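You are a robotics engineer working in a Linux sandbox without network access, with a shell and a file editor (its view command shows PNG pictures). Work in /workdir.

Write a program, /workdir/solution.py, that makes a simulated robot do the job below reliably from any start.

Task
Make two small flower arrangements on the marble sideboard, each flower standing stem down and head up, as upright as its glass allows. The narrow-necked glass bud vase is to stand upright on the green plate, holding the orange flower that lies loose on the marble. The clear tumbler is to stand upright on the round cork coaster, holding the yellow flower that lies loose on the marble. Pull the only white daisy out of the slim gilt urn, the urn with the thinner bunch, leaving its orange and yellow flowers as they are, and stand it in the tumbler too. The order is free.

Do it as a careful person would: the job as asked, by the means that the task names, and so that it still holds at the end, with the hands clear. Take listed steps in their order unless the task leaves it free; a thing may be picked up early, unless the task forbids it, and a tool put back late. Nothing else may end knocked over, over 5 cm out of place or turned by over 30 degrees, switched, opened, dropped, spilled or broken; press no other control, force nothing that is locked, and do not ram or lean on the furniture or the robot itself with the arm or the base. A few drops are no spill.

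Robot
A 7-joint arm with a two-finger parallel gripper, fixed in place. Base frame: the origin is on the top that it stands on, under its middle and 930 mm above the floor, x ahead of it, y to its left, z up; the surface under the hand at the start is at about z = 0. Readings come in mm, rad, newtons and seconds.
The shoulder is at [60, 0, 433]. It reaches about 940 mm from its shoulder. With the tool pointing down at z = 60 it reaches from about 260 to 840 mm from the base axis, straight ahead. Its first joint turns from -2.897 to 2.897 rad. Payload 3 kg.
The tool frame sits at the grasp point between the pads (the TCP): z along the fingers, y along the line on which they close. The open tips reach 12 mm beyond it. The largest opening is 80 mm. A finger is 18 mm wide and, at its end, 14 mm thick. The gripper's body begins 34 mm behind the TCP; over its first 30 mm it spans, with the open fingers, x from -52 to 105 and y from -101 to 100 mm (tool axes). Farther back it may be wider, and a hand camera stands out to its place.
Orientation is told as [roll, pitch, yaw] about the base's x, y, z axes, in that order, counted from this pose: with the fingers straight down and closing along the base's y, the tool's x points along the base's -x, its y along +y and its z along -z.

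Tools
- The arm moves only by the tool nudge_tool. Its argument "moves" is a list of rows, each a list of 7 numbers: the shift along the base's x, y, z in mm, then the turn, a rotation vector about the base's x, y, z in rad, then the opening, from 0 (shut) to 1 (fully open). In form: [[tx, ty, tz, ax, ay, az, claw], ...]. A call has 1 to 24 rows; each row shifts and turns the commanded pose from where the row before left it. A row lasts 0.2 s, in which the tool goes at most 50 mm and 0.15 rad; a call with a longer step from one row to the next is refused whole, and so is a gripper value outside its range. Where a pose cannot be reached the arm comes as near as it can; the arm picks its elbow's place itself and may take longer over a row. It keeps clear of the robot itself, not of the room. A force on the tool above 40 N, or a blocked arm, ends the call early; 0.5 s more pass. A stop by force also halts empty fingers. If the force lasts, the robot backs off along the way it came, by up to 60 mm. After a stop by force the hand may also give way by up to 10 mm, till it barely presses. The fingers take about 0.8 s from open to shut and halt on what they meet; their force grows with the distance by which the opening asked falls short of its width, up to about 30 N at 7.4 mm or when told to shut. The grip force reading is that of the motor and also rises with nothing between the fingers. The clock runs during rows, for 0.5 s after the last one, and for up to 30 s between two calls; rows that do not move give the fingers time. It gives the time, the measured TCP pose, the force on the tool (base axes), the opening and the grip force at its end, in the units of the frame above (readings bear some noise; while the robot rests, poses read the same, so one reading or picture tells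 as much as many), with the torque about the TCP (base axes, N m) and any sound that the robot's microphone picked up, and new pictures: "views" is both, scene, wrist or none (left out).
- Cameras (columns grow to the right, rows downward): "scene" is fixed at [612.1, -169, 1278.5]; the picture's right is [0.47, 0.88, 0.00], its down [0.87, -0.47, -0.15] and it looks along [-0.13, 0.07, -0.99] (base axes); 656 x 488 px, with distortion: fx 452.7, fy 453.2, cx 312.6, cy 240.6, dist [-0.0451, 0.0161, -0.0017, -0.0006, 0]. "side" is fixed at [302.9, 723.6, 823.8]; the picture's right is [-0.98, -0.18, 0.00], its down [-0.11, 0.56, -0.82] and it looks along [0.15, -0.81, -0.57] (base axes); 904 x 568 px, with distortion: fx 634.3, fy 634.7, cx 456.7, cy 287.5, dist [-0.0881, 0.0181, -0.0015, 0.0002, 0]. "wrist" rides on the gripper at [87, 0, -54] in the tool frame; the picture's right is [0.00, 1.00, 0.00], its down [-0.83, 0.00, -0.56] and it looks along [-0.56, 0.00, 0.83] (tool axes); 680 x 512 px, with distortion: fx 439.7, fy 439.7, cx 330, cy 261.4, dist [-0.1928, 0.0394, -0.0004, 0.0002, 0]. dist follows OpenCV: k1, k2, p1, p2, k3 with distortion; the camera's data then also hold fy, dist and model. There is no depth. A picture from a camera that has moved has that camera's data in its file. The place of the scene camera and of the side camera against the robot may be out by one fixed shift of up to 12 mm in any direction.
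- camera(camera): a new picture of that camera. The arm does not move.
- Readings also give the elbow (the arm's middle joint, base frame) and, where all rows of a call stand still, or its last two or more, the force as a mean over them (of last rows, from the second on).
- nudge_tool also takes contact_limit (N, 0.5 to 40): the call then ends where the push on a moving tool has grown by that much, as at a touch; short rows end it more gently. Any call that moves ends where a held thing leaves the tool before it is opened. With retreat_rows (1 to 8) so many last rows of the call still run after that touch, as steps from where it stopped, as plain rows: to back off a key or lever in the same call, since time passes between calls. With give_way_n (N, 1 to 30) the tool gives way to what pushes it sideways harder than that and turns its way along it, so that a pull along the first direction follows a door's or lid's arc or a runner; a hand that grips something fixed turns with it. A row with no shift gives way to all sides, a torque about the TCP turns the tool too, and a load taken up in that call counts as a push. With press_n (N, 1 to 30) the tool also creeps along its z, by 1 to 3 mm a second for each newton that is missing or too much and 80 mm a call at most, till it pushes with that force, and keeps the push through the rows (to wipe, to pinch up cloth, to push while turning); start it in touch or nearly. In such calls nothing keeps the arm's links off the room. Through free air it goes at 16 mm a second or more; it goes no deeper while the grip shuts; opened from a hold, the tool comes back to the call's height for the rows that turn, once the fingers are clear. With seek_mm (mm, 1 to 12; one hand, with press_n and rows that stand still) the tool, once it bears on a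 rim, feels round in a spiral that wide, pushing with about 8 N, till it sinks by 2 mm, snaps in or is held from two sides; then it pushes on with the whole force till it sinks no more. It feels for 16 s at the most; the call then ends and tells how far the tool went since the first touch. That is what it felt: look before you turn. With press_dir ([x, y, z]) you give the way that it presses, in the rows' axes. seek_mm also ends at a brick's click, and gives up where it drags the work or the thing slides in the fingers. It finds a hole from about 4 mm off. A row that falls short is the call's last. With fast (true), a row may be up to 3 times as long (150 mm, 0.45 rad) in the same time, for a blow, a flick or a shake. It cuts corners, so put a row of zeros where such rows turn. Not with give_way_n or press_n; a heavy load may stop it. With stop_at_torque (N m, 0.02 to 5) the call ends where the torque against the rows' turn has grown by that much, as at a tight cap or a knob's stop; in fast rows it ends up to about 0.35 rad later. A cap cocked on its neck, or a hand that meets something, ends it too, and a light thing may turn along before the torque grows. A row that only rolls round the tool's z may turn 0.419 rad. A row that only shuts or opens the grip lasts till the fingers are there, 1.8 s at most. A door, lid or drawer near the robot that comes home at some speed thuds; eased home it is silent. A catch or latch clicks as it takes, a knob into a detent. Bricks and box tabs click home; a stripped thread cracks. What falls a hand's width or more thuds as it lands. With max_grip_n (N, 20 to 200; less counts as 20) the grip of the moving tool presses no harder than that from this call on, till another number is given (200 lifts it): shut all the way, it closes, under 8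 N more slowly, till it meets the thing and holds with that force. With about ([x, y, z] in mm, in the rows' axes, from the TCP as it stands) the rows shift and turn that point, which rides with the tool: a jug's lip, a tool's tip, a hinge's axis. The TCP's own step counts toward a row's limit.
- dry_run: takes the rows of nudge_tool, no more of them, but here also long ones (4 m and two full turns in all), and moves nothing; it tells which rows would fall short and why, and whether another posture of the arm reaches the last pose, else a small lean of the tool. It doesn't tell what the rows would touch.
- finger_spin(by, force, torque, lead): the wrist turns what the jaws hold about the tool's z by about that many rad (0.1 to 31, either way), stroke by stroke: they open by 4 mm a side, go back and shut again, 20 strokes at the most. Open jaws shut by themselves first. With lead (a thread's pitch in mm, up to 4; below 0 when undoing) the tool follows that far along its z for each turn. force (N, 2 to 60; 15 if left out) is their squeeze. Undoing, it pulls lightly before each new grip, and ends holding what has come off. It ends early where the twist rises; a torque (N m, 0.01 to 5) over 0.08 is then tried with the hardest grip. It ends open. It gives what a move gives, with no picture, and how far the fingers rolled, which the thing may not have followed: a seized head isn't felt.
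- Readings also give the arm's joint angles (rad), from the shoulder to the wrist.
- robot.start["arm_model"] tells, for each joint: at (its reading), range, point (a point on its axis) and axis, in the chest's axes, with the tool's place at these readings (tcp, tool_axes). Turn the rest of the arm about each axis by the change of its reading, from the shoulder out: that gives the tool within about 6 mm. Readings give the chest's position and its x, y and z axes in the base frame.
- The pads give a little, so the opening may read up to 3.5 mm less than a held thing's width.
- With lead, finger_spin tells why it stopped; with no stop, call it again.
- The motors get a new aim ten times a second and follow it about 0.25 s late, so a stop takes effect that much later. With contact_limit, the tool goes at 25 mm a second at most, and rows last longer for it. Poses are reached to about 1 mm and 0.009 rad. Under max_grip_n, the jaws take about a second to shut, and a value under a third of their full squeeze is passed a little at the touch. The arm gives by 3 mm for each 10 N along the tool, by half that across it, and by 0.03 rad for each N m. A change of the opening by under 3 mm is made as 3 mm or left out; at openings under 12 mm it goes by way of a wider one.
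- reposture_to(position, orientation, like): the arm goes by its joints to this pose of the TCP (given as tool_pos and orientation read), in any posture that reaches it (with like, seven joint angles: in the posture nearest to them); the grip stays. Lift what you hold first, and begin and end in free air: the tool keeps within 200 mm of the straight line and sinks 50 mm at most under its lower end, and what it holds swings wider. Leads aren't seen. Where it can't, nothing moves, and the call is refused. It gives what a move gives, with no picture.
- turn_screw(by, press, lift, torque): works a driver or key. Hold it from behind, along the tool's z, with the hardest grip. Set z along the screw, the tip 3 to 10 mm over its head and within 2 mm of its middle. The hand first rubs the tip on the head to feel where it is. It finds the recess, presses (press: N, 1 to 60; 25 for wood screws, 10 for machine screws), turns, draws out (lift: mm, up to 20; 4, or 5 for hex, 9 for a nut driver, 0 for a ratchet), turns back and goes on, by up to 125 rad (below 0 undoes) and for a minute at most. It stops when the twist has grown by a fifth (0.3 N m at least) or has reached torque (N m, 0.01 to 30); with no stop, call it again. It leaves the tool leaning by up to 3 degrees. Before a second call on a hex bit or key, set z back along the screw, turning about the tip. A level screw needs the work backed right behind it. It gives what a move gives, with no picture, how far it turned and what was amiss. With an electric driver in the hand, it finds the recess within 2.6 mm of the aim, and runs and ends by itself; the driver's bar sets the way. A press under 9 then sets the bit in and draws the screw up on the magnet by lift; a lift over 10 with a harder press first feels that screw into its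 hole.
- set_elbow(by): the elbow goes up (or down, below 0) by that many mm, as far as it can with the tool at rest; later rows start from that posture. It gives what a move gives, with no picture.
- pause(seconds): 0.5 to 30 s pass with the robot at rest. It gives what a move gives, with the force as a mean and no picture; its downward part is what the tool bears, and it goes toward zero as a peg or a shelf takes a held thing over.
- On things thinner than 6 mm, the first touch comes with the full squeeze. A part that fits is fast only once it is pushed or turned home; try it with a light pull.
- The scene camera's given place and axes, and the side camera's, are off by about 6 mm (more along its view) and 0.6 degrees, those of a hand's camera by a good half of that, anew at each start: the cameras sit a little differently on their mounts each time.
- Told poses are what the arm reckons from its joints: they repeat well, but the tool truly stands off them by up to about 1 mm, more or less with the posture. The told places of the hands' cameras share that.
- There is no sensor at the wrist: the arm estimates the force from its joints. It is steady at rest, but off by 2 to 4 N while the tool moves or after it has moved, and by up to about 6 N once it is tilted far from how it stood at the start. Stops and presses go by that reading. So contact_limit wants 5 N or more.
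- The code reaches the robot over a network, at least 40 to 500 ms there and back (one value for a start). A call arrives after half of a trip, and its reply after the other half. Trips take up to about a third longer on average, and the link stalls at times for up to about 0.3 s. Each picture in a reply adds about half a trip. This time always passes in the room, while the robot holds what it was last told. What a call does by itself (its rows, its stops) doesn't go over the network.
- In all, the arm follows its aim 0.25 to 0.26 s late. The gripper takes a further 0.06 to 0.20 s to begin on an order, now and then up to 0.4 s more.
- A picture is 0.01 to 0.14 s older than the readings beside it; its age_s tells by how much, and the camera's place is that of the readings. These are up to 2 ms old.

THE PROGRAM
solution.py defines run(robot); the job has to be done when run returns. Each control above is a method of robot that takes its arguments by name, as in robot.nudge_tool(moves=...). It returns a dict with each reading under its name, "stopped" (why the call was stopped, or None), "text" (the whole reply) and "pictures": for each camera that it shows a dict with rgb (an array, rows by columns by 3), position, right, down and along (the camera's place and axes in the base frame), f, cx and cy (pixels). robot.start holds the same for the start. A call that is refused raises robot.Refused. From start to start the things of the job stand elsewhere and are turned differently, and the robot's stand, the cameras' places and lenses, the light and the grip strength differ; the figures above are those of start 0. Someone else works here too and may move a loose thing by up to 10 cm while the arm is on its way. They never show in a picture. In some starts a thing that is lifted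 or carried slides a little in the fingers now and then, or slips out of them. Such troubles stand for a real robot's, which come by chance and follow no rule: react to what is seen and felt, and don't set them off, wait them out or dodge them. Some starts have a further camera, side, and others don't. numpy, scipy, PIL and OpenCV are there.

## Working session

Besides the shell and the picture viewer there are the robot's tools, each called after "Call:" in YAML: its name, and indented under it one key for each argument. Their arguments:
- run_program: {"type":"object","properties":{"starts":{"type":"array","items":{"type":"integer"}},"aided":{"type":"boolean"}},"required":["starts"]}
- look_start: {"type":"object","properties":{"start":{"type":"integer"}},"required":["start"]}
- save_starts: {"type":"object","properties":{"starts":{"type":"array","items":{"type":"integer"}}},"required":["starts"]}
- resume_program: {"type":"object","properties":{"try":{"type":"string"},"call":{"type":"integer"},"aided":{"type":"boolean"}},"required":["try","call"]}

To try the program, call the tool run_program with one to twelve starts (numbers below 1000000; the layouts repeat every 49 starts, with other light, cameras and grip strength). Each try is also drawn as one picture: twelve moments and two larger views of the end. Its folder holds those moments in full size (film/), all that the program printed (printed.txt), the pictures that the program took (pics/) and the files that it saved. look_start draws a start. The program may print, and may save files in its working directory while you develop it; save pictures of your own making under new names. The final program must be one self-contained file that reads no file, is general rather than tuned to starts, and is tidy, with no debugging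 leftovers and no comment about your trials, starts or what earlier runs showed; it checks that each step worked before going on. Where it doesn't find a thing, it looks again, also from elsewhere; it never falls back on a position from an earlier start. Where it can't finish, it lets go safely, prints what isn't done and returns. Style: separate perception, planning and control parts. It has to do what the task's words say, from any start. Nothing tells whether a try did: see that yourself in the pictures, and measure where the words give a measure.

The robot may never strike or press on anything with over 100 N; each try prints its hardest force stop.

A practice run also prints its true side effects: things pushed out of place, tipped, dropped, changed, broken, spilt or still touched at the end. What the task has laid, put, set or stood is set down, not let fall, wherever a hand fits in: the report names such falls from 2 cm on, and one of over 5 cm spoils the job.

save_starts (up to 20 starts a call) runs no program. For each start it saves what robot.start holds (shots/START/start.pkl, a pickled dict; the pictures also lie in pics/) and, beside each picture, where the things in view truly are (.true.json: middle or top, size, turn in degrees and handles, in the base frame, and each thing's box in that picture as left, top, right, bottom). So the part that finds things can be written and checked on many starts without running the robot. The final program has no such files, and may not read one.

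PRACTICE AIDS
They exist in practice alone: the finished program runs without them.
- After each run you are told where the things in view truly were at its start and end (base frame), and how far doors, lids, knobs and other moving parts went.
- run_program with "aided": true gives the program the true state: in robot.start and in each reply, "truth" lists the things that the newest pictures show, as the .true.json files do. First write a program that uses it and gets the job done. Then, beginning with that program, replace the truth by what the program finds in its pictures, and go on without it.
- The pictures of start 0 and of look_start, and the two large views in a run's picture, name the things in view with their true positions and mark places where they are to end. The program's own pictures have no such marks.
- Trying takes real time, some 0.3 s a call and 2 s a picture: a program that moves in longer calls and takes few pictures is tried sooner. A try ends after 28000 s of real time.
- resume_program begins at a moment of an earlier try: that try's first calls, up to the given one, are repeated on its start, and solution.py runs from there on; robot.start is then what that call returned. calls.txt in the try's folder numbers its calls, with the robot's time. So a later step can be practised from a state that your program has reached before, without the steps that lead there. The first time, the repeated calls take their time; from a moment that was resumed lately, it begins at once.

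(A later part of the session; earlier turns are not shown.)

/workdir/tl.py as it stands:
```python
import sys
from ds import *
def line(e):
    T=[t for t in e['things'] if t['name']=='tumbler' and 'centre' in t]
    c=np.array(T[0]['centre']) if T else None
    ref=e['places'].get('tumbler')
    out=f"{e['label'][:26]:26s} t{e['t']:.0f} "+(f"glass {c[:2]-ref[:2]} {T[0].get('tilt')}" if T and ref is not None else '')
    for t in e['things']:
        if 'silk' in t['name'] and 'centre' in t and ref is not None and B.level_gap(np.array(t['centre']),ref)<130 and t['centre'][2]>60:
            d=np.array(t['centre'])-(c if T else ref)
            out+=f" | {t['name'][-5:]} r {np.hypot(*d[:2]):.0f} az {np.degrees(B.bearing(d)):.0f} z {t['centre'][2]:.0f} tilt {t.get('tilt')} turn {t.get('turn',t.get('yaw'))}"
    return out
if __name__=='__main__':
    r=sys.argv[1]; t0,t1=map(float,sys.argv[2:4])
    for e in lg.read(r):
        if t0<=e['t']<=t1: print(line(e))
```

View /tmp/a.png

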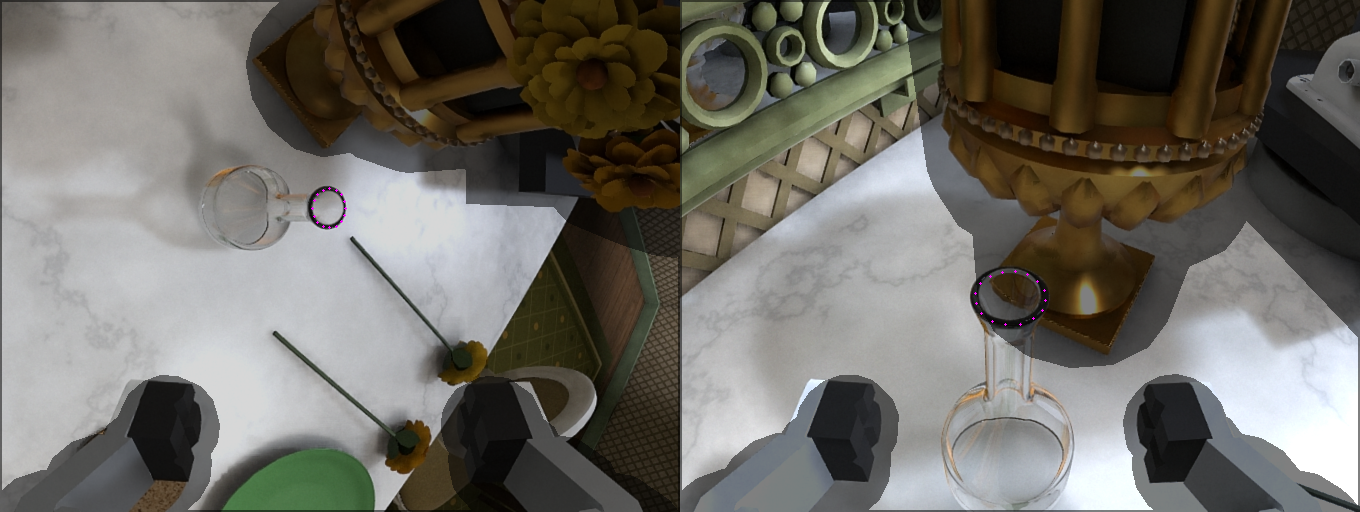

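```bash
cd /workdir && awk '/^insert_flower yellow/{p=1} /^pick_flower yellow flower t 322/{p=0} p' runs/036_start25/dev.txt | grep -v "look<\|spot cork" | cut -c1-150; python3 tl.py runs/036_start25 255 310; awk '/^insert_flower yellow/{p=1} /^inspect bud/{p=0} p' runs/036_start14/dev.txt | grep "track\|touch\|^[a-z]\|match y\|spot tumb" | cut -c1-120; python3 tl.py runs/036_start14 245 390
```

```text
insert_flower yellow flower t 242 cpu 19 mount [ 3.  -1.   1.6 -0.1  0.1 -0.1]
   [38 follow_flower<approach_glass] t 243 open 1.6
      track [ 0.   0.   0.1 -0.   2.2] 0.58 tilt 85.3 true tilt 85 off [ 0.7 -0.6  0.1]
      spot tumbler True [ 590. -170.    6.] err [-0. -0.]
   [40 follow_flower<approach_glass] t 254 open 1.2
      track [ 5.7  0.  -0.5 -0.4 -1.9] 0.20 tilt 106.4 true tilt 107 off [ 0.4  0.6 -0.1]
   [41 follow_flower<approach_glass] t 265 open 1.2
      track [ 5.9 -0.  -0.2 -0.4 -0.1] 0.22 tilt 3.3 true tilt 3 off [-0.2 -0.7  0.1]
   [42 follow_flower<steer] t 272 open 1.2
      track [ 5.8 -0.2 -0.3 -0.4 -1.4] 0.23 tilt 3.0 true tilt 3 off [-0.5 -1.3 -0.2]
   [43 follow_flower<steer] t 274 open 1.2
      track [ 6.  -0.  -0.2 -0.4  0.9] 0.22 tilt 2.6 true tilt 2 off [-0.4 -1.4  0.1]
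      touch True short 12.7 stopped in row 10: the force on the tool changed by as much as was asked; the commanded pose now lies on the row's line, a
   [44 follow_flower<seat_flower] t 280 open 1.6
      CHANGED tumbler [ 590. -170.   52.] -> [ 587. -168.   52.] 0
      track [ 6.  -0.1 -0.1 -0.1  0.6] 0.24 tilt 3.2 true tilt 3 off [ 0.  -1.5  0.1]
inspect tumbler t 292 cpu 24 mount [ 2.9 -1.   1.7 -0.1  0.1 -0.1]
      spot tumbler True [ 587.4 -168.3    6. ] err [ 0.4 -0.3]
      spot tumbler True [ 587.2 -168.2    6. ] err [ 0.2 -0.2]
      match white daisy tumbler 2 0.62 0.57 tilt 39.5 tip [15.8 27.5  0. ] true tilt 41 off [16.1 -7.7 -3.7]
      match yellow flower tumbler 2 0.66 0.62 tilt 38.8 tip [11.9 26.   2.9] true tilt 41 off [ 0.7 -0.4  0.2]
pick_flower yellow flower t 307 cpu 25 mount [ 2.9 -1.   1.7 -0.1  0.1 -0.1]
      match yellow flower tumbler 2 0.63 0.58 tilt 39.3 tip [12.  26.6  3.8] true tilt 41 off [ 0.4 -0.7  0.4]
Setback: no way was found to take the yellow flower.
41 follow_flower<approach_ t265 glass [0. 0.] 0 | daisy r 77 az -120 z 103 tilt 39 turn -72.0 | igold r 17 az 149 z 236 tilt 3 turn 1.0
42 follow_flower<steer     t272 glass [0. 0.] 0 | daisy r 77 az -120 z 103 tilt 39 turn -72.0 | igold r 27 az 146 z 146 tilt 3 turn 1.0
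43 follow_flower<steer     t274 glass [0. 0.] 0 | daisy r 77 az -120 z 103 tilt 39 turn -72.0 | igold r 33 az 149 z 136 tilt 2 turn 1.0
44 follow_flower<seat_flow t280 glass [-3.  2.] 0 | daisy r 77 az -118 z 103 tilt 40 turn -71.0 | igold r 36 az 148 z 131 tilt 3 turn 2.0
45 look<locate             t299 glass [-3.  2.] 0 | daisy r 77 az -117 z 103 tilt 39 turn -69.0 | igold r 45 az -138 z 110 tilt 41 turn -35.0
46 look<locate             t307 glass [-0.4  0.3] 0 | daisy r 77 az -117 z 103 tilt 39 turn -69.0 | igold r 45 az -138 z 110 tilt 41 turn -35.0
insert_flower yellow flower t 221 cpu 14 mount [-0.1  0.6 -0.4 -0.3  0.3  0. ]
      track [ 0.   0.   0.   0.  -1.4] 0.62 tilt 84.8 true tilt 85 off [-0.8 -0.7 -0.3]
      spot tumbler True [ 378.2 -638.9    6. ] err [-0.8  0.1]
      track [ 0.1 -0.2 -0.1 -0.  -0.3] 0.47 tilt 66.5 true tilt 66 off [-0.7  0.2  0.6]
      track [-0.1  0.  -4.4  0.1 -3. ] 0.34 tilt 3.0 true tilt 4 off [-0.6 -1.2  0.2]
      track [-0.1 -0.  -4.4  0.1 -1.2] 0.34 tilt 2.8 true tilt 2 off [-0.3 -1.5  0.2]
      track [-0.1 -0.  -4.5  0.1 -1.7] 0.35 tilt 3.0 true tilt 2 off [-0.  -1.   0.8]
      track [-0.1 -0.1 -4.5  0.1 -0.1] 0.34 tilt 3.0 true tilt 2 off [-0.7 -1.3  0.2]
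      touch True short 13.9 stopped in row 8: the force on the tool changed by as much as was asked; the commanded pose 
      track [-0.1 -0.1 -4.4  0.2 -1.3] 0.35 tilt 3.0 true tilt 3 off [-0.3 -0.9  1.2]
inspect tumbler t 273 cpu 17 mount [-0.1  0.5 -0.5 -0.3  0.3  0. ]
      spot tumbler True [ 375.5 -635.7    6. ] err [-0.5 -0.7]
      spot tumbler True [ 375.3 -635.2    6. ] err [-0.7 -0.2]
      match yellow flower tumbler 2 0.70 0.73 tilt 39.5 tip [21.3 18.5  5.4] true tilt 41 off [-1.7 -0.8  0.7]
pick_flower yellow flower t 285 cpu 18 mount [-0.1  0.6 -0.4 -0.2  0.3  0. ]
      match yellow flower tumbler 2 0.68 0.71 tilt 40.0 tip [21.6 19.5  5.9] true tilt 41 off [-1.8 -0.6  0.6]
      match yellow flower tumbler 3 0.65 0.77 tilt 39.5 tip [21.7 18.4  5. ] true tilt 41 off [-1.3 -0.9  0.4]
insert_flower yellow flower t 323 cpu 20 mount [-0.1  0.6 -0.4 -0.2  0.3  0. ]
      track [-1.8  0.1 -2.9  0.  -0.4] 0.44 tilt 41.9 true tilt 43 off [-1.  -0.8  0.4]
      spot tumbler True [ 375.7 -634.5    6. ] err [-0.3  0.5]
      track [-1.9  0.  -6.1 -0.  -0.3] 0.23 tilt 84.2 true tilt 87 off [-1.9 -1.  -2.6]
      track [-2.1  0.  -6.2  0.  -1.1] 0.25 tilt 2.8 true tilt 0 off [ 1.2 -2.3  1.6]
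      track [-1.8  0.1 -6.   0.  -1.5] 0.25 tilt 3.1 true tilt 0 off [ 0.7 -3.2  1.9]
      track [-1.8 -0.2 -6.2  0.1 -0.9] 0.25 tilt 2.9 true tilt 0 off [ 0.4 -3.   2. ]
      track [-1.7 -0.  -4.9  0.3 -2.5] 0.24 tilt 4.2 true tilt 1 off [ 0.9 -2.6  2.6]
      track [-1.5 -0.  -4.3  0.5 -3.7] 0.21 tilt 3.3 true tilt 0 off [ 1.3 -2.1  2.1]
      touch True short 15.3 stopped in row 6: the force on the tool changed by as much as was asked; the commanded pose 
      track [-1.5 -0.1 -4.3  0.5 -1.8] 0.22 tilt 2.8 true tilt 1 off [ 1.2 -2.6  2.6]
inspect tumbler t 370 cpu 24 mount [-0.1  0.6 -0.4 -0.2  0.3  0. ]
      spot tumbler True [ 372.7 -622.8    6. ] err [-0.3 -0.8]
      spot tumbler True [ 372.6 -622.5    6. ] err [-0.4 -0.5]
      match yellow flower tumbler 2 0.66 0.74 tilt 37.5 tip [-12.4  25.2   0. ] true tilt 39 off [-0.1 -1.7  0.8]
pick_glass tumbler t 383 cpu 25 mount [-0.1  0.6 -0.4 -0.2  0.3  0. ]
      spot tumbler True [ 372.8 -622.4    6. ] err [-0.2 -0.4]
      spot tumbler True [ 372.8 -622.2    6. ] err [-0.2 -0.2]
      match yellow flower tumbler 2 0.65 0.80 tilt 38.3 tip [-11.9  27.8   0.1] true tilt 39 off [-0.1 -0.6  0. ]
      spot tumbler True [ 372.6 -622.5    6. ] err [-0.4 -0.5]
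      spot tumbler True [ 372.5 -622.6    6. ] err [-0.5 -0.6]
place_glass tumbler t 416 cpu 27 mount [-0.2  0.7 -0.7 -0.2  0.3  0. ]
      touch True short 14.0 stopped in row 16: the force on the tool changed by as much as was asked; the commanded pose
      spot tumbler True [ 377.3 -639.     6. ] err [-0.7 -0. ]
inspect tumbler t 428 cpu 27 mount [-0.2  0.7 -0.7 -0.2  0.3  0. ]
      spot tumbler True [ 377.4 -638.9    6. ] err [-0.6  0.1]
      spot tumbler True [ 377.4 -638.7    6. ] err [-0.6  0.3]
      match yellow flower tumbler 2 0.65 0.79 tilt 38.7 tip [-13.4  28.    0. ] true tilt 39 off [-0.3 -0.3 -0.6]
pick_flower yellow flower t 439 cpu 29 mount [-0.2  0.8 -0.8 -0.2  0.3  0. ]
      match yellow flower tumbler 2 0.62 0.67 tilt 38.3 tip [-13.1  26.9   0. ] true tilt 39 off [-0.3 -0.9 -0.2]
      match yellow flower tumbler 3 0.61 0.76 tilt 38.5 tip [-13.3  27.1   0. ] true tilt 39 off [-0.4 -0.9 -0.3]
insert_flower yellow flower t 471 cpu 31 mount [-0.2  0.8 -0.8 -0.2  0.3  0. ]
      track [-1.6  0.1 -2.8  0.  -1. ] 0.48 tilt 40.8 true tilt 41 off [-0.7  1.1  1.4]
      spot tumbler True [ 377.5 -638.2    6. ] err [-0.5  0.8]
      track [-1.5 -0.  -2.8  0.  -1.8] 0.41 tilt 68.9 true tilt 69 off [-0.  -0.1  1.1]
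      track [-3.7  0.  -2.5 -0.  -2.4] 0.42 tilt 3.3 true tilt 3 off [-0.   0.2  1.1]
      track [-3.7  0.  -2.5 -0.   0.3] 0.42 tilt 2.9 true tilt 3 off [0.6 0.5 0.6]
      track [-3.7 -0.2 -2.6 -0.  -1.8] 0.43 tilt 2.8 true tilt 3 off [-0.1  0.9  1. ]
      track [-3.7 -0.1 -2.6 -0.  -0.4] 0.43 tilt 2.8 true tilt 3 off [0.  1.  0.7]
      touch True short 14.0 stopped in row 7: the force on the tool changed by as much as was asked; the commanded pose 
      track [-3.8 -0.1 -2.6 -0.  -0.8] 0.43 tilt 2.9 true tilt 3 off [0.1 0.5 1.4]
inspect tumbler t 519 cpu 34 mount [-0.2  0.8 -0.8 -0.2  0.3  0. ]
      spot tumbler True [ 376.5 -636.8    6. ] err [-0.5 -0.8]
      spot tumbler True [ 376.6 -636.5    6. ] err [-0.4 -0.5]
      match yellow flower tumbler 2 0.60 0.97 tilt 3.5 tip [-9.7 27.3  0. ] true tilt 3 off [-0.3 -0.2 -0.7]
39 follow_flower<steer     t246 glass [ 0.8 -0.1] 0 | daisy r 77 az -121 z 103 tilt 39 turn -74.0 | igold r 19 az 133 z 235 tilt 2 turn -1.0
40 follow_flower<steer     t253 glass [ 0.8 -0.1] 0 | daisy r 77 az -121 z 103 tilt 39 turn -74.0 | igold r 27 az 132 z 145 tilt 2 turn -1.0
41 follow_flower<steer     t256 glass [ 0.8 -0.1] 0 | daisy r 77 az -121 z 103 tilt 39 turn -74.0 | igold r 33 az 134 z 136 tilt 2 turn -1.0
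42 follow_flower<seat_flow t262 glass [-2.2  3.9] 0 | daisy r 77 az -121 z 103 tilt 39 turn -74.0 | igold r 35 az 135 z 131 tilt 3 turn -1.0
43 look<locate             t278 glass [-2.2  3.9] 0 | daisy r 77 az -125 z 104 tilt 39 turn -87.0 | igold r 44 az -157 z 111 tilt 41 turn -33.0
44 look<locate             t285 glass [0.5 0.7] 0 | daisy r 77 az -125 z 104 tilt 39 turn -87.0 | igold r 44 az -157 z 111 tilt 41 turn -33.0
45 look<study              t292 glass [0.7 0.2] 0 | daisy r 77 az -125 z 104 tilt 39 turn -87.0 | igold r 44 az -157 z 111 tilt 41 turn -33.0
46 look<study              t300 glass [0.7 0.2] 0 | daisy r 77 az -125 z 104 tilt 39 turn -87.0 | igold r 44 az -157 z 111 tilt 41 turn -33.0
47 pick_flower             t310 glass [0.7 0.2] 0 | daisy r 77 az -125 z 104 tilt 39 turn -87.0 | igold r 44 az -157 z 111 tilt 41 turn -33.0
48 pick_flower             t318 glass [0.7 0.2] 0 | daisy r 77 az -124 z 104 tilt 39 turn -86.0 | igold r 45 az -158 z 111 tilt 41 turn -32.0
49 follow_flower<approach_ t324 glass [0.7 0.2] 0 | daisy r 77 az -124 z 104 tilt 39 turn -86.0 | igold r 56 az -158 z 214 tilt 43 turn -32.0
50 look<locate             t328 glass [0.7 0.2] 0 | daisy r 77 az -124 z 104 tilt 39 turn -86.0
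51 follow_flower<approach_ t329 glass [ 0.3 -0.5] 0 | daisy r 77 az -124 z 104 tilt 39 turn -86.0
52 follow_flower<approach_ t337 glass [ 0.3 -0.5] 0 | daisy r 77 az -124 z 104 tilt 39 turn -86.0 | igold r 21 az 107 z 234 tilt 0 turn 20.0
53 follow_flower<steer     t344 glass [ 0.3 -0.5] 0 | daisy r 77 az -124 z 104 tilt 39 turn -86.0 | igold r 28 az 107 z 144 tilt 0 turn 20.0
54 follow_flower<steer     t347 glass [ 0.3 -0.5] 0 | daisy r 77 az -124 z 104 tilt 39 turn -86.0 | igold r 30 az 104 z 144 tilt 0 turn 20.0
55 follow_flower<steer     t350 glass [0.3 0.5] 0 | daisy r 76 az -124 z 104 tilt 39 turn -85.0 | igold r 33 az 106 z 135 tilt 1 turn 22.0
56 follow_flower<steer     t353 glass [-0.7  4.5] 0 | daisy r 76 az -124 z 104 tilt 39 turn -85.0 | igold r 30 az 107 z 134 tilt 0 turn 23.0
57 follow_flower<seat_flow t358 glass [-2.7 12.5] 0 | daisy r 77 az -123 z 104 tilt 39 turn -84.0 | igold r 29 az 106 z 131 tilt 1 turn 23.0
58 look<locate             t376 glass [-2.7 12.5] 0 | daisy r 77 az -124 z 104 tilt 39 turn -82.0 | igold r 41 az -49 z 108 tilt 39 turn 26.0
59 look<locate             t383 glass [0.3 0.8] 0 | daisy r 77 az -124 z 104 tilt 39 turn -82.0 | igold r 41 az -49 z 108 tilt 39 turn 26.0
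```

```bash
cd /workdir && ls && wc -l src/*.py && cat build.sh && cat src/50_job.py
```

```text
base.py
base_old.py
brief.sh
build.sh
carve.npz
circ.pkl
dev.py
ds.py
e1.py
e2.py
e3.py
e4.py
f1.txt
f2.txt
feas.py
idx.txt
inglass.pkl
kin_test.py
lg.py
m.png
mont.py
mounts.pkl
o.png
o1.txt
o2.txt
pics
runs
shots
solution.py
src
src_024
src_031
start0
steps.sh
sub.py
summ.py
summ2.py
sumr.sh
t.py
t1.py
t10.py
t11.py
t12.py
t13.py
t14.py
t15.py
t16.py
t17.py
t18.py
t19.py
t2.py
t20.py
t21.py
t22.py
t23.py
t24.py
t3.py
t4.py
t5.py
t6.py
t7.py
t8.py
t9.py
tl.py
truelay.py
v
x
    19 src/00_head.py
   114 src/10_geometry.py
   188 src/15_things.py
   208 src/20_camera.py
   158 src/22_rounds.py
   167 src/24_flowers.py
    97 src/26_held.py
   152 src/28_observer.py
   112 src/30_arm.py
   173 src/32_room.py
   227 src/34_search.py
   334 src/36_moves.py
    93 src/40_control.py
   416 src/50_job.py
  2458 total
#!/bin/sh
cd /workdir; cat src/[0-9]*.py > base.py
if [ "$1" = final ]; then cp base.py solution.py; else cat base.py x/devwrap.py $1 > solution.py; fi
python3 -c "import ast;ast.parse(open('solution.py').read())"
# =============================================================================
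# The job: going places and looking
# =============================================================================

# Tilts of the line of sight, each with its cost.
FROM_ABOVE = ((0.0, 0.0), (0.3, 0.2), (0.6, 1.0))
STEEPLY = ((0.3, 0.0), (0.55, 0.3), (0.8, 1.0))
ASLANT = ((0.8, 0.0), (0.6, 0.5), (1.0, 0.5))
SPARE_LOOKS = 2


def required(plan, what):
    if plan is None:
        raise Setback(f'no way was found to {what}')
    return plan


class Looker:
    """Takes the arm along free ways, and to where its camera sees what has to be measured."""

    def __init__(self, robot):
        self.arm, self.observer = Arm(robot), Observer()
        self.layout = self.observer.layout
        self.load = NO_LOAD     # balls that cover what is in the hand
        self.flower = None      # a flower in the hand, in the tool frame
        self.inspected = set()  # the glasses that were seen closely since the hand last took or left anything
        self.rough_marble = find_marble([self.view('scene')]) or Marble(heading(np.pi / 2), 0.0)

    @property
    def marble(self):
        return self.layout.marble or self.rough_marble

    @property
    def hand(self):
        return Hand(max(self.arm.asked_opening, 5.0), self.load)

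    @property
    def knows_room(self):
        return len(self.layout.urns) == 2

    @property
    def room(self):
        return room_of(self.layout) if self.knows_room else blind_room(self.marble)

    def begin(self, manoeuvre, what):
        """Takes the arm to the posture in which a manoeuvre begins."""
        goal = required(manoeuvre, what).joints
        over = self.layout.marble if self.layout.held else None
        self.arm.travel(required(find_way(self.arm.joints, goal, self.room, self.hand, over), what))
        return manoeuvre

    def view(self, camera='wrist'):
        view = View(self.arm.picture(camera), self.observer.mount if camera == 'wrist' else None)
        in_hand = self.flower.moved(self.arm.pose).outline() if self.flower else []
        return view.without(robot_outline(self.arm.joints, self.arm.opening) + in_hand)

    def look(self, target, distance, tilts, ignore=(), unlike=()):
        raised = SIGHT_PAST_BLOOM if self.layout.held else SIGHT_PAST_FINGERS
        plans = (cheapest(look_options(self.layout, target, distance * more, self.hand, tilts, ignore, unlike, raised), self.arm.joints)
                 for more in (1.0, 1.3, 1.7))
        self.begin(next(filter(None, plans), None), 'a place to look from')
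        return self.view()

    def go_to_lookout(self, aside):
        pose = lookout_pose(bearing(self.marble.along) + aside)
        self.begin(cheapest([Manoeuvre([Leg(pose, self.room, self.hand)])], self.arm.joints), 'a lookout')

    def surveys(self):
        """Sets of pictures of the whole marble: from the lookouts, then from nearer and from other sides."""
        if not self.knows_room:
            pose = self.arm.pose
            self.arm.move([make_pose(pose[:3, :3], heading(bearing(pose[:3, 3])) * 330 + UP * 680)], 40.0)
        views = []
        for lookouts in ((-0.7, 0.0), (0.45, -0.35)):
            if not views or not self.knows_room:
                for aside in lookouts:
                    self.go_to_lookout(aside)
                    views += [self.view()] if views else [self.view(), self.view('scene')]
                yield views
        for tilts in (STEEPLY, ASLANT) if self.knows_room else ():
            marble = self.marble
            for ahead in (250.0, 500.0, 750.0):
                target, views = marble.along * ahead + marble.outward * (marble.front - 0.45 * MARBLE_DEPTH), []
                for _ in range(2):
                    views.append(self.look(target + UP * 60, 480.0, tilts, unlike=views))
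                yield views

    def search(self, _):
        """Looks for all that is missing."""
        for views in self.surveys():
            self.observer.survey(views)
            if not self.observer.missing:
                return
        raise Setback('not found: ' + ', '.join(thing.name for thing in self.observer.missing))

    def locate(self, thing, looks, rise=0.0, distance=250.0, tilts=STEEPLY):
        """Measures a round thing in so many close looks, with more from elsewhere if it doesn't show or has moved."""
        layout, views, good = self.layout, [], []
        while len(good) < looks:
            if len(views) >= looks + SPARE_LOOKS:
                self.observer.forget(thing, *layout.kinds_in(thing))
                raise Setback(f'the {thing.name} is not where it was')
            place, contents = layout.places[thing], layout.kinds_in(thing)
            views.append(self.look(place + UP * (thing.height + rise), distance, tilts, [thing, SWAY, *contents], views))
            if self.observer.spot(thing, views[-1], SHIFTED):
                shift = at_height(layout.places[thing] - place, 0)
                good = (good if norm(shift) < CLOSE_BY else []) + views[-1:]
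                layout.flowers.update({kind: layout.flowers[kind].moved(shifted(np.eye(4), shift)) for kind in contents})
        return good

    def study(self, kind, holder, views, looks):
        """Measures a flower in at least so many pictures, with more from elsewhere; gives none if it doesn't show."""
        views = list(views)
        while len(views) < looks or not self.observer.measure_flower(kind, views, holder):
            if len(views) >= looks + SPARE_LOOKS:
                self.observer.forget(kind, *[SLIM_URN] * (holder is SLIM_URN))
                return []
            flower = self.layout.flowers[kind]
            if holder is SLIM_URN:
                views.append(self.look(flower.head, 230.0, ASLANT if views else STEEPLY, [kind, holder], views))
            elif holder:
                views.append(self.look(flower.at(150), 330.0, ASLANT, [kind, holder, SWAY], views))
            else:
                views.append(self.look(flower.at(125), 330.0, FROM_ABOVE, [kind], views))
        return views

    def inspect(self, glass):
        """Measures a glass, its support and the flowers in it from two sides."""
        layout = self.layout
        kinds = [kind for kind in (DAISY, YELLOW, ORANGE) if kind in layout.kinds_in(glass)]
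        views = self.locate(glass, 2, 150.0 - glass.height, 380.0, ASLANT) if kinds else self.locate(glass, 2)
        support = SUPPORT[glass]
        if layout.is_done(glass) and not any([self.observer.spot(support, view) for view in views]):
            self.locate(support, 1)
        try:
            lost = [kind.name for kind in kinds if not self.study(kind, glass, views, 2)]
        finally:
            self.observer.forget(*[SWAY] * (glass is TUMBLER))
        if lost:
            raise Setback(f'not seen in the {glass.name}: ' + ', '.join(lost))
        self.inspected.add(glass)


# =============================================================================
# The job: taking and leaving things
# =============================================================================

TOUCH_RANGE = 7.0       # how much higher or lower than planned a thing may come to rest


class Handler(Looker):
    """Picks up and sets down glasses and flowers, and checks each stage."""

    def __init__(self, robot):
        super().__init__(robot)
        self.way_out = []       # poses that lead the hand out of where it is
        self.foot = self.origin = self.riders = None    # of a held glass: its foot in the tool frame, its last place, its flowers
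        self.tracker = None

    def take(self, thing, load):
        self.arm.set_opening(0.0)
        self.inspected.clear()
        if not self.arm.grips:
            raise Setback(f'the fingers missed the {thing.name}')
        self.layout.held, self.load = thing, load
        self.observer.forget(*self.layout.kinds_in(thing), thing)

    def let_go(self, opening):
        self.arm.set_opening(opening)
        self.layout.held, self.load, self.flower = None, NO_LOAD, None

    def back_out(self):
        """After a setback: opens the hand if nothing is in it, and leaves the way it came."""
        if self.arm.asked_opening == 0 and not (self.layout.held and self.arm.grips):
            self.let_go(APPROACH_OPENING.get(self.layout.held, STEM_OPENING))
        self.arm.glide(self.way_out, 8.0, BUMP_FORCE)
        self.way_out = []

    def pick_glass(self, glass):
        arm, layout, support = self.arm, self.layout, SUPPORT[glass]
        arm.set_opening(APPROACH_OPENING[glass])
        self.locate(support, 1, tilts=FROM_ABOVE, distance=330.0)
        if layout.kinds_in(glass):
            self.inspect(glass)
        else:
            self.locate(glass, 2 if glass is VASE else 1)
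        if layout.is_done(glass):
            return
        planned = layout.places[glass]
        plan = plan_glass_pick(layout, glass, layout.places[support] + UP * support.floor, arm.joints)
        poses = self.begin(plan, f'take the {glass.name}').poses
        self.way_out = poses[:1]
        for pose in poses[1:3]:
            if not self.observer.spot(glass, self.view(), SHIFTED) or level_gap(layout.places[glass], planned) > 12:
                raise Setback(f'the {glass.name} has moved')
            self.way_out.insert(0, arm.pose)
            arm.move([shifted(pose, layout.places[glass] - planned)], 6.0, BUMP_FORCE)
        self.origin, self.foot = layout.places[glass], to_local(arm.pose, layout.places[glass])
        self.riders = [layout.flowers[kind].in_frame(arm.pose) for kind in layout.kinds_in(glass)]
        self.take(glass, glass_load(layout, glass, arm.pose))
        self.way_out = []
        arm.move([shifted(arm.pose, UP * 20)], 8.0)

    def carry_glass(self, glass, goal):
        arm = self.arm
        carries = glass_carries(self.layout, glass, self.load, arm.pose, to_base(arm.pose, self.foot), goal)
        arm.move(required(cheapest(carries, arm.joints, stay=True), f'carry the {glass.name}').poses[1:-3], 20.0)
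        if not arm.grips:
            raise Setback(f'the {glass.name} has slipped')

    def lower_glass(self, glass):
        """Sets the held glass down where it is, and leaves it."""
        arm, layout = self.arm, self.layout
        foot = to_base(arm.pose, self.foot)
        place = at_height(foot, layout.surface(foot))
        if not arm.touch(shifted(arm.pose, place - foot - UP * 2 * TOUCH_RANGE)):
            raise Setback(f'the {glass.name} met nothing to stand on')
        self.let_go(APPROACH_OPENING[glass])
        layout.places[glass] = place
        layout.flowers.update({rider.kind: rider.moved(arm.pose) for rider in self.riders})
        far, near = glass_approach(glass, arm.pose)
        self.way_out = [far]
        arm.move([near, far], 10.0)
        self.way_out = []
        self.observer.spot(glass, self.view())

    def place_glass(self, glass):
        support = SUPPORT[glass]
        self.carry_glass(glass, self.layout.places[support] + UP * support.floor)
        view = self.view()
        if not self.observer.lies_still(support, view):
            if not self.observer.spot(support, view, SHIFTED):
                self.observer.forget(support)
            if not self.layout.knows(support) or level_gap(self.layout.places[support], to_base(self.arm.pose, self.foot)) > 6:
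                raise Setback(f'the {support.name} has moved')
        self.lower_glass(glass)

    def put_glass_back(self, glass):
        self.carry_glass(glass, self.origin)
        self.lower_glass(glass)

    def pick_flower(self, kind):
        arm, layout = self.arm, self.layout
        arm.set_opening(STEM_OPENING)
        holder = layout.holder_of(layout.flowers[kind])
        views = self.study(kind, holder, [], 1 if holder is None and kind is not DAISY else 2)
        if not views:
            raise Setback(f'the {kind.name} is not where it was')
        if layout.is_done(kind):
            return
        planned = layout.flowers[kind]
        poses = self.begin(plan_flower_pick(layout, planned, arm.joints), f'take the {kind.name}').poses
        views.append(self.view())
        if not self.observer.shows_flower(planned, views[-1]) or not self.observer.measure_flower(kind, views, holder):
            raise Setback(f'the {kind.name} has moved')
        flower = layout.flowers[kind]
        poses = realigned(poses, planned, flower)
        self.way_out = poses[:1]
        arm.move(poses[:2], 5.0, BUMP_FORCE)
        if holder in SUPPORT:
            self.observer.disturb(holder)
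        self.take(kind, flower_load(flower.in_frame(arm.pose)))
        view = self.view()
        self.flower = pinched(flower.in_frame(arm.pose))
        self.tracker = HeadTracker(view, arm.pose, self.flower)
        self.way_out = poses[2:]
        arm.move(poses[2:3], 6.0)
        self.way_out = poses[3:]
        arm.move(poses[3:], 15.0)
        self.way_out = []

    def follow_flower(self):
        """Measures anew how the held flower sits between the fingers."""
        flower = self.tracker.follow(self.view())
        if flower is None or not self.arm.grips:
            raise Setback(f'the {self.layout.held.name} has slipped')
        self.flower, self.load = flower, flower_load(flower)

    def steer(self, stance, stage):
        """Takes the held flower to a stage of its insertion, and again if it slid on the way or came short."""
        for _ in range(4):
            goal = insertion(self.layout, self.flower, stance).poses[stage]
            stem = self.flower.at([0.0, self.flower.kind.hold])
            if np.abs(to_base(goal, stem) - to_base(self.arm.pose, stem)).max() < 1.8:
                break
            self.arm.move([goal], 4.0, BUMP_FORCE)
            self.follow_flower()

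    def approach_glass(self, kind):
        """Brings the held flower above its glass, and tells how it is to stand there."""
        layout, glass = self.layout, GLASS_FOR[kind]
        self.follow_flower()
        self.locate(glass, 1, distance=340.0 if layout.kinds_in(glass) else 290.0)
        self.follow_flower()
        stance = self.begin(plan_insertion(layout, self.flower, self.arm.joints), f'the {glass.name}').note
        self.follow_flower()
        self.steer(stance, 0)
        return stance

    def seat_flower(self, kind, stance):
        """Lowers the held flower into its glass, eases it against the wall, and stands its tip on the floor."""
        arm = self.arm
        self.observer.disturb(GLASS_FOR[kind])
        for stage in (1, 2):
            self.way_out.insert(0, arm.pose)
            self.steer(stance, stage)
        down = insertion(self.layout, self.flower, stance).poses[-1]
        if kind is DAISY:   # so slanting a stem would turn in the fingers before the floor is felt
            arm.move([down], 1.0, BUMP_FORCE)
        else:
            arm.move([shifted(down, UP * HOVER)], 1.0, BUMP_FORCE)
            if not arm.touch(shifted(down, -UP * 2 * TOUCH_RANGE), 1.0):
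                raise Setback(f'the {kind.name} met no floor')
        self.follow_flower()

    def insert_flower(self, kind):
        self.seat_flower(kind, self.approach_glass(kind))
        self.leave_flower(kind)

    def leave_flower(self, kind):
        """Lets go of a flower in its glass, and takes the hand away."""
        arm, layout = self.arm, self.layout
        layout.flowers[kind] = self.flower.moved(arm.pose)
        self.let_go(FULL_OPENING)
        self.way_out = []
        retreat = cheapest(retreats(layout, kind, arm.pose), arm.joints, stay=True)
        if GLASS_FOR[kind] is TUMBLER:
            layout.places[SWAY] = layout.places[TUMBLER]
        arm.move(retreat.poses[1:] if retreat else [shifted(arm.pose, -arm.pose[:3, 2] * 60)], 12.0)

    def lay_flower_down(self, kind):
        arm = self.arm
        poses = self.begin(cheapest(lay_downs(self.layout, self.flower), arm.joints), f'lay the {kind.name} down').poses
        self.way_out = poses[2:]
        arm.touch(shifted(poses[1], -UP * 3))
        self.layout.flowers[kind] = self.flower.moved(arm.pose)
        self.let_go(STEM_OPENING)
        self.back_out()

    def lower_flower(self, kind):
        """The last resort: lets go of a flower once it has met whatever is below it."""
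        above = self.arm.pose
        self.arm.touch(make_pose(above[:3, :3], at_height(above[:3, 3], RESTING_HEAD)))
        self.let_go(STEM_OPENING)
        self.arm.glide([above], 10.0, BUMP_FORCE)


# =============================================================================
# The job: choosing the next step
# =============================================================================

MOST_STEPS = 80
MOST_PICKS = {DAISY: 6, YELLOW: 9, ORANGE: 6}


class Job(Handler):
    """Does whatever the layout still lacks, step by step, till all is seen to be in place."""

    def __init__(self, robot):
        super().__init__(robot)
        self.picks, self.tries = Counter(), Counter()   # of other steps than picks, since the hand last took or left anything

    def wanted_steps(self):
        """The steps that would help now, the most pressing first: a method, its thing, and how often it may be tried."""
        layout, held, missing = self.layout, self.layout.held, self.observer.missing
        if held in SUPPORT:
            steps = [(self.place_glass, held, 3)] * layout.knows(SUPPORT[held])
            return steps + [(self.put_glass_back, held, 1), (self.lower_glass, held, 2)]
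        if held:
            step = (self.insert_flower, held, 3) if layout.knows(GLASS_FOR[held]) else (self.search, frozenset(missing), 1)
            return [step, (self.lay_flower_down, held, 2), (self.lower_flower, held, 1)]
        steps = [(self.inspect, TUMBLER, 2)] * (layout.knows(SWAY) and layout.knows(TUMBLER))
        steps += [(self.search, frozenset(missing), 2)] * bool(missing)
        if not self.knows_room:
            return steps
        for glass, support in SUPPORT.items():
            if layout.knows(glass) and layout.knows(support) and not layout.is_done(glass):
                steps.append((self.pick_glass, glass, 5))
        for kind, glass in GLASS_FOR.items():
            if layout.knows(kind) and layout.is_done(glass) and not layout.is_done(kind):
                steps.append((self.pick_flower, kind, MOST_PICKS[kind]) if glass in self.inspected else (self.inspect, glass, 2))
        return steps + [(self.inspect, glass, 2) for glass in SUPPORT if layout.knows(glass) and glass not in self.inspected]

    def next_step(self):
        tries = self.picks + self.tries
        return next(((method, thing) for method, thing, most in self.wanted_steps() if tries[method, thing] < most), None)

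    def attempt(self, method, thing):
        """Runs a step and counts it, unless it is a look that succeeds."""
        held, tries = self.layout.held, self.picks if method in (self.pick_glass, self.pick_flower) else self.tries
        tries[method, thing] += 1
        try:
            method(thing)
            if method in (self.inspect, self.search):
                del tries[method, thing]
        except Setback as setback:
            print(f'Setback: {setback}.')
            self.back_out()
        if self.layout.held is not held:
            self.tries.clear()

    def run(self):
        for count in range(2 * MOST_STEPS):
            step = self.next_step()
            if step is None or (count >= MOST_STEPS and not self.layout.held):
                break
            self.attempt(*step)
        self.let_go(FULL_OPENING)
        self.attempt(self.go_to_lookout, 0.0)
        undone = [f'the {thing.name} does not stand upright {"on" if thing in SUPPORT else "in"} the {goal.name}'
                  for thing, goal in {**SUPPORT, **GLASS_FOR}.items() if not self.layout.is_done(thing)]
        print('Not done: ' + '; '.join(undone) + '.' if undone else 'Both arrangements are made.')


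def run(robot):
    Job(robot).run()
```

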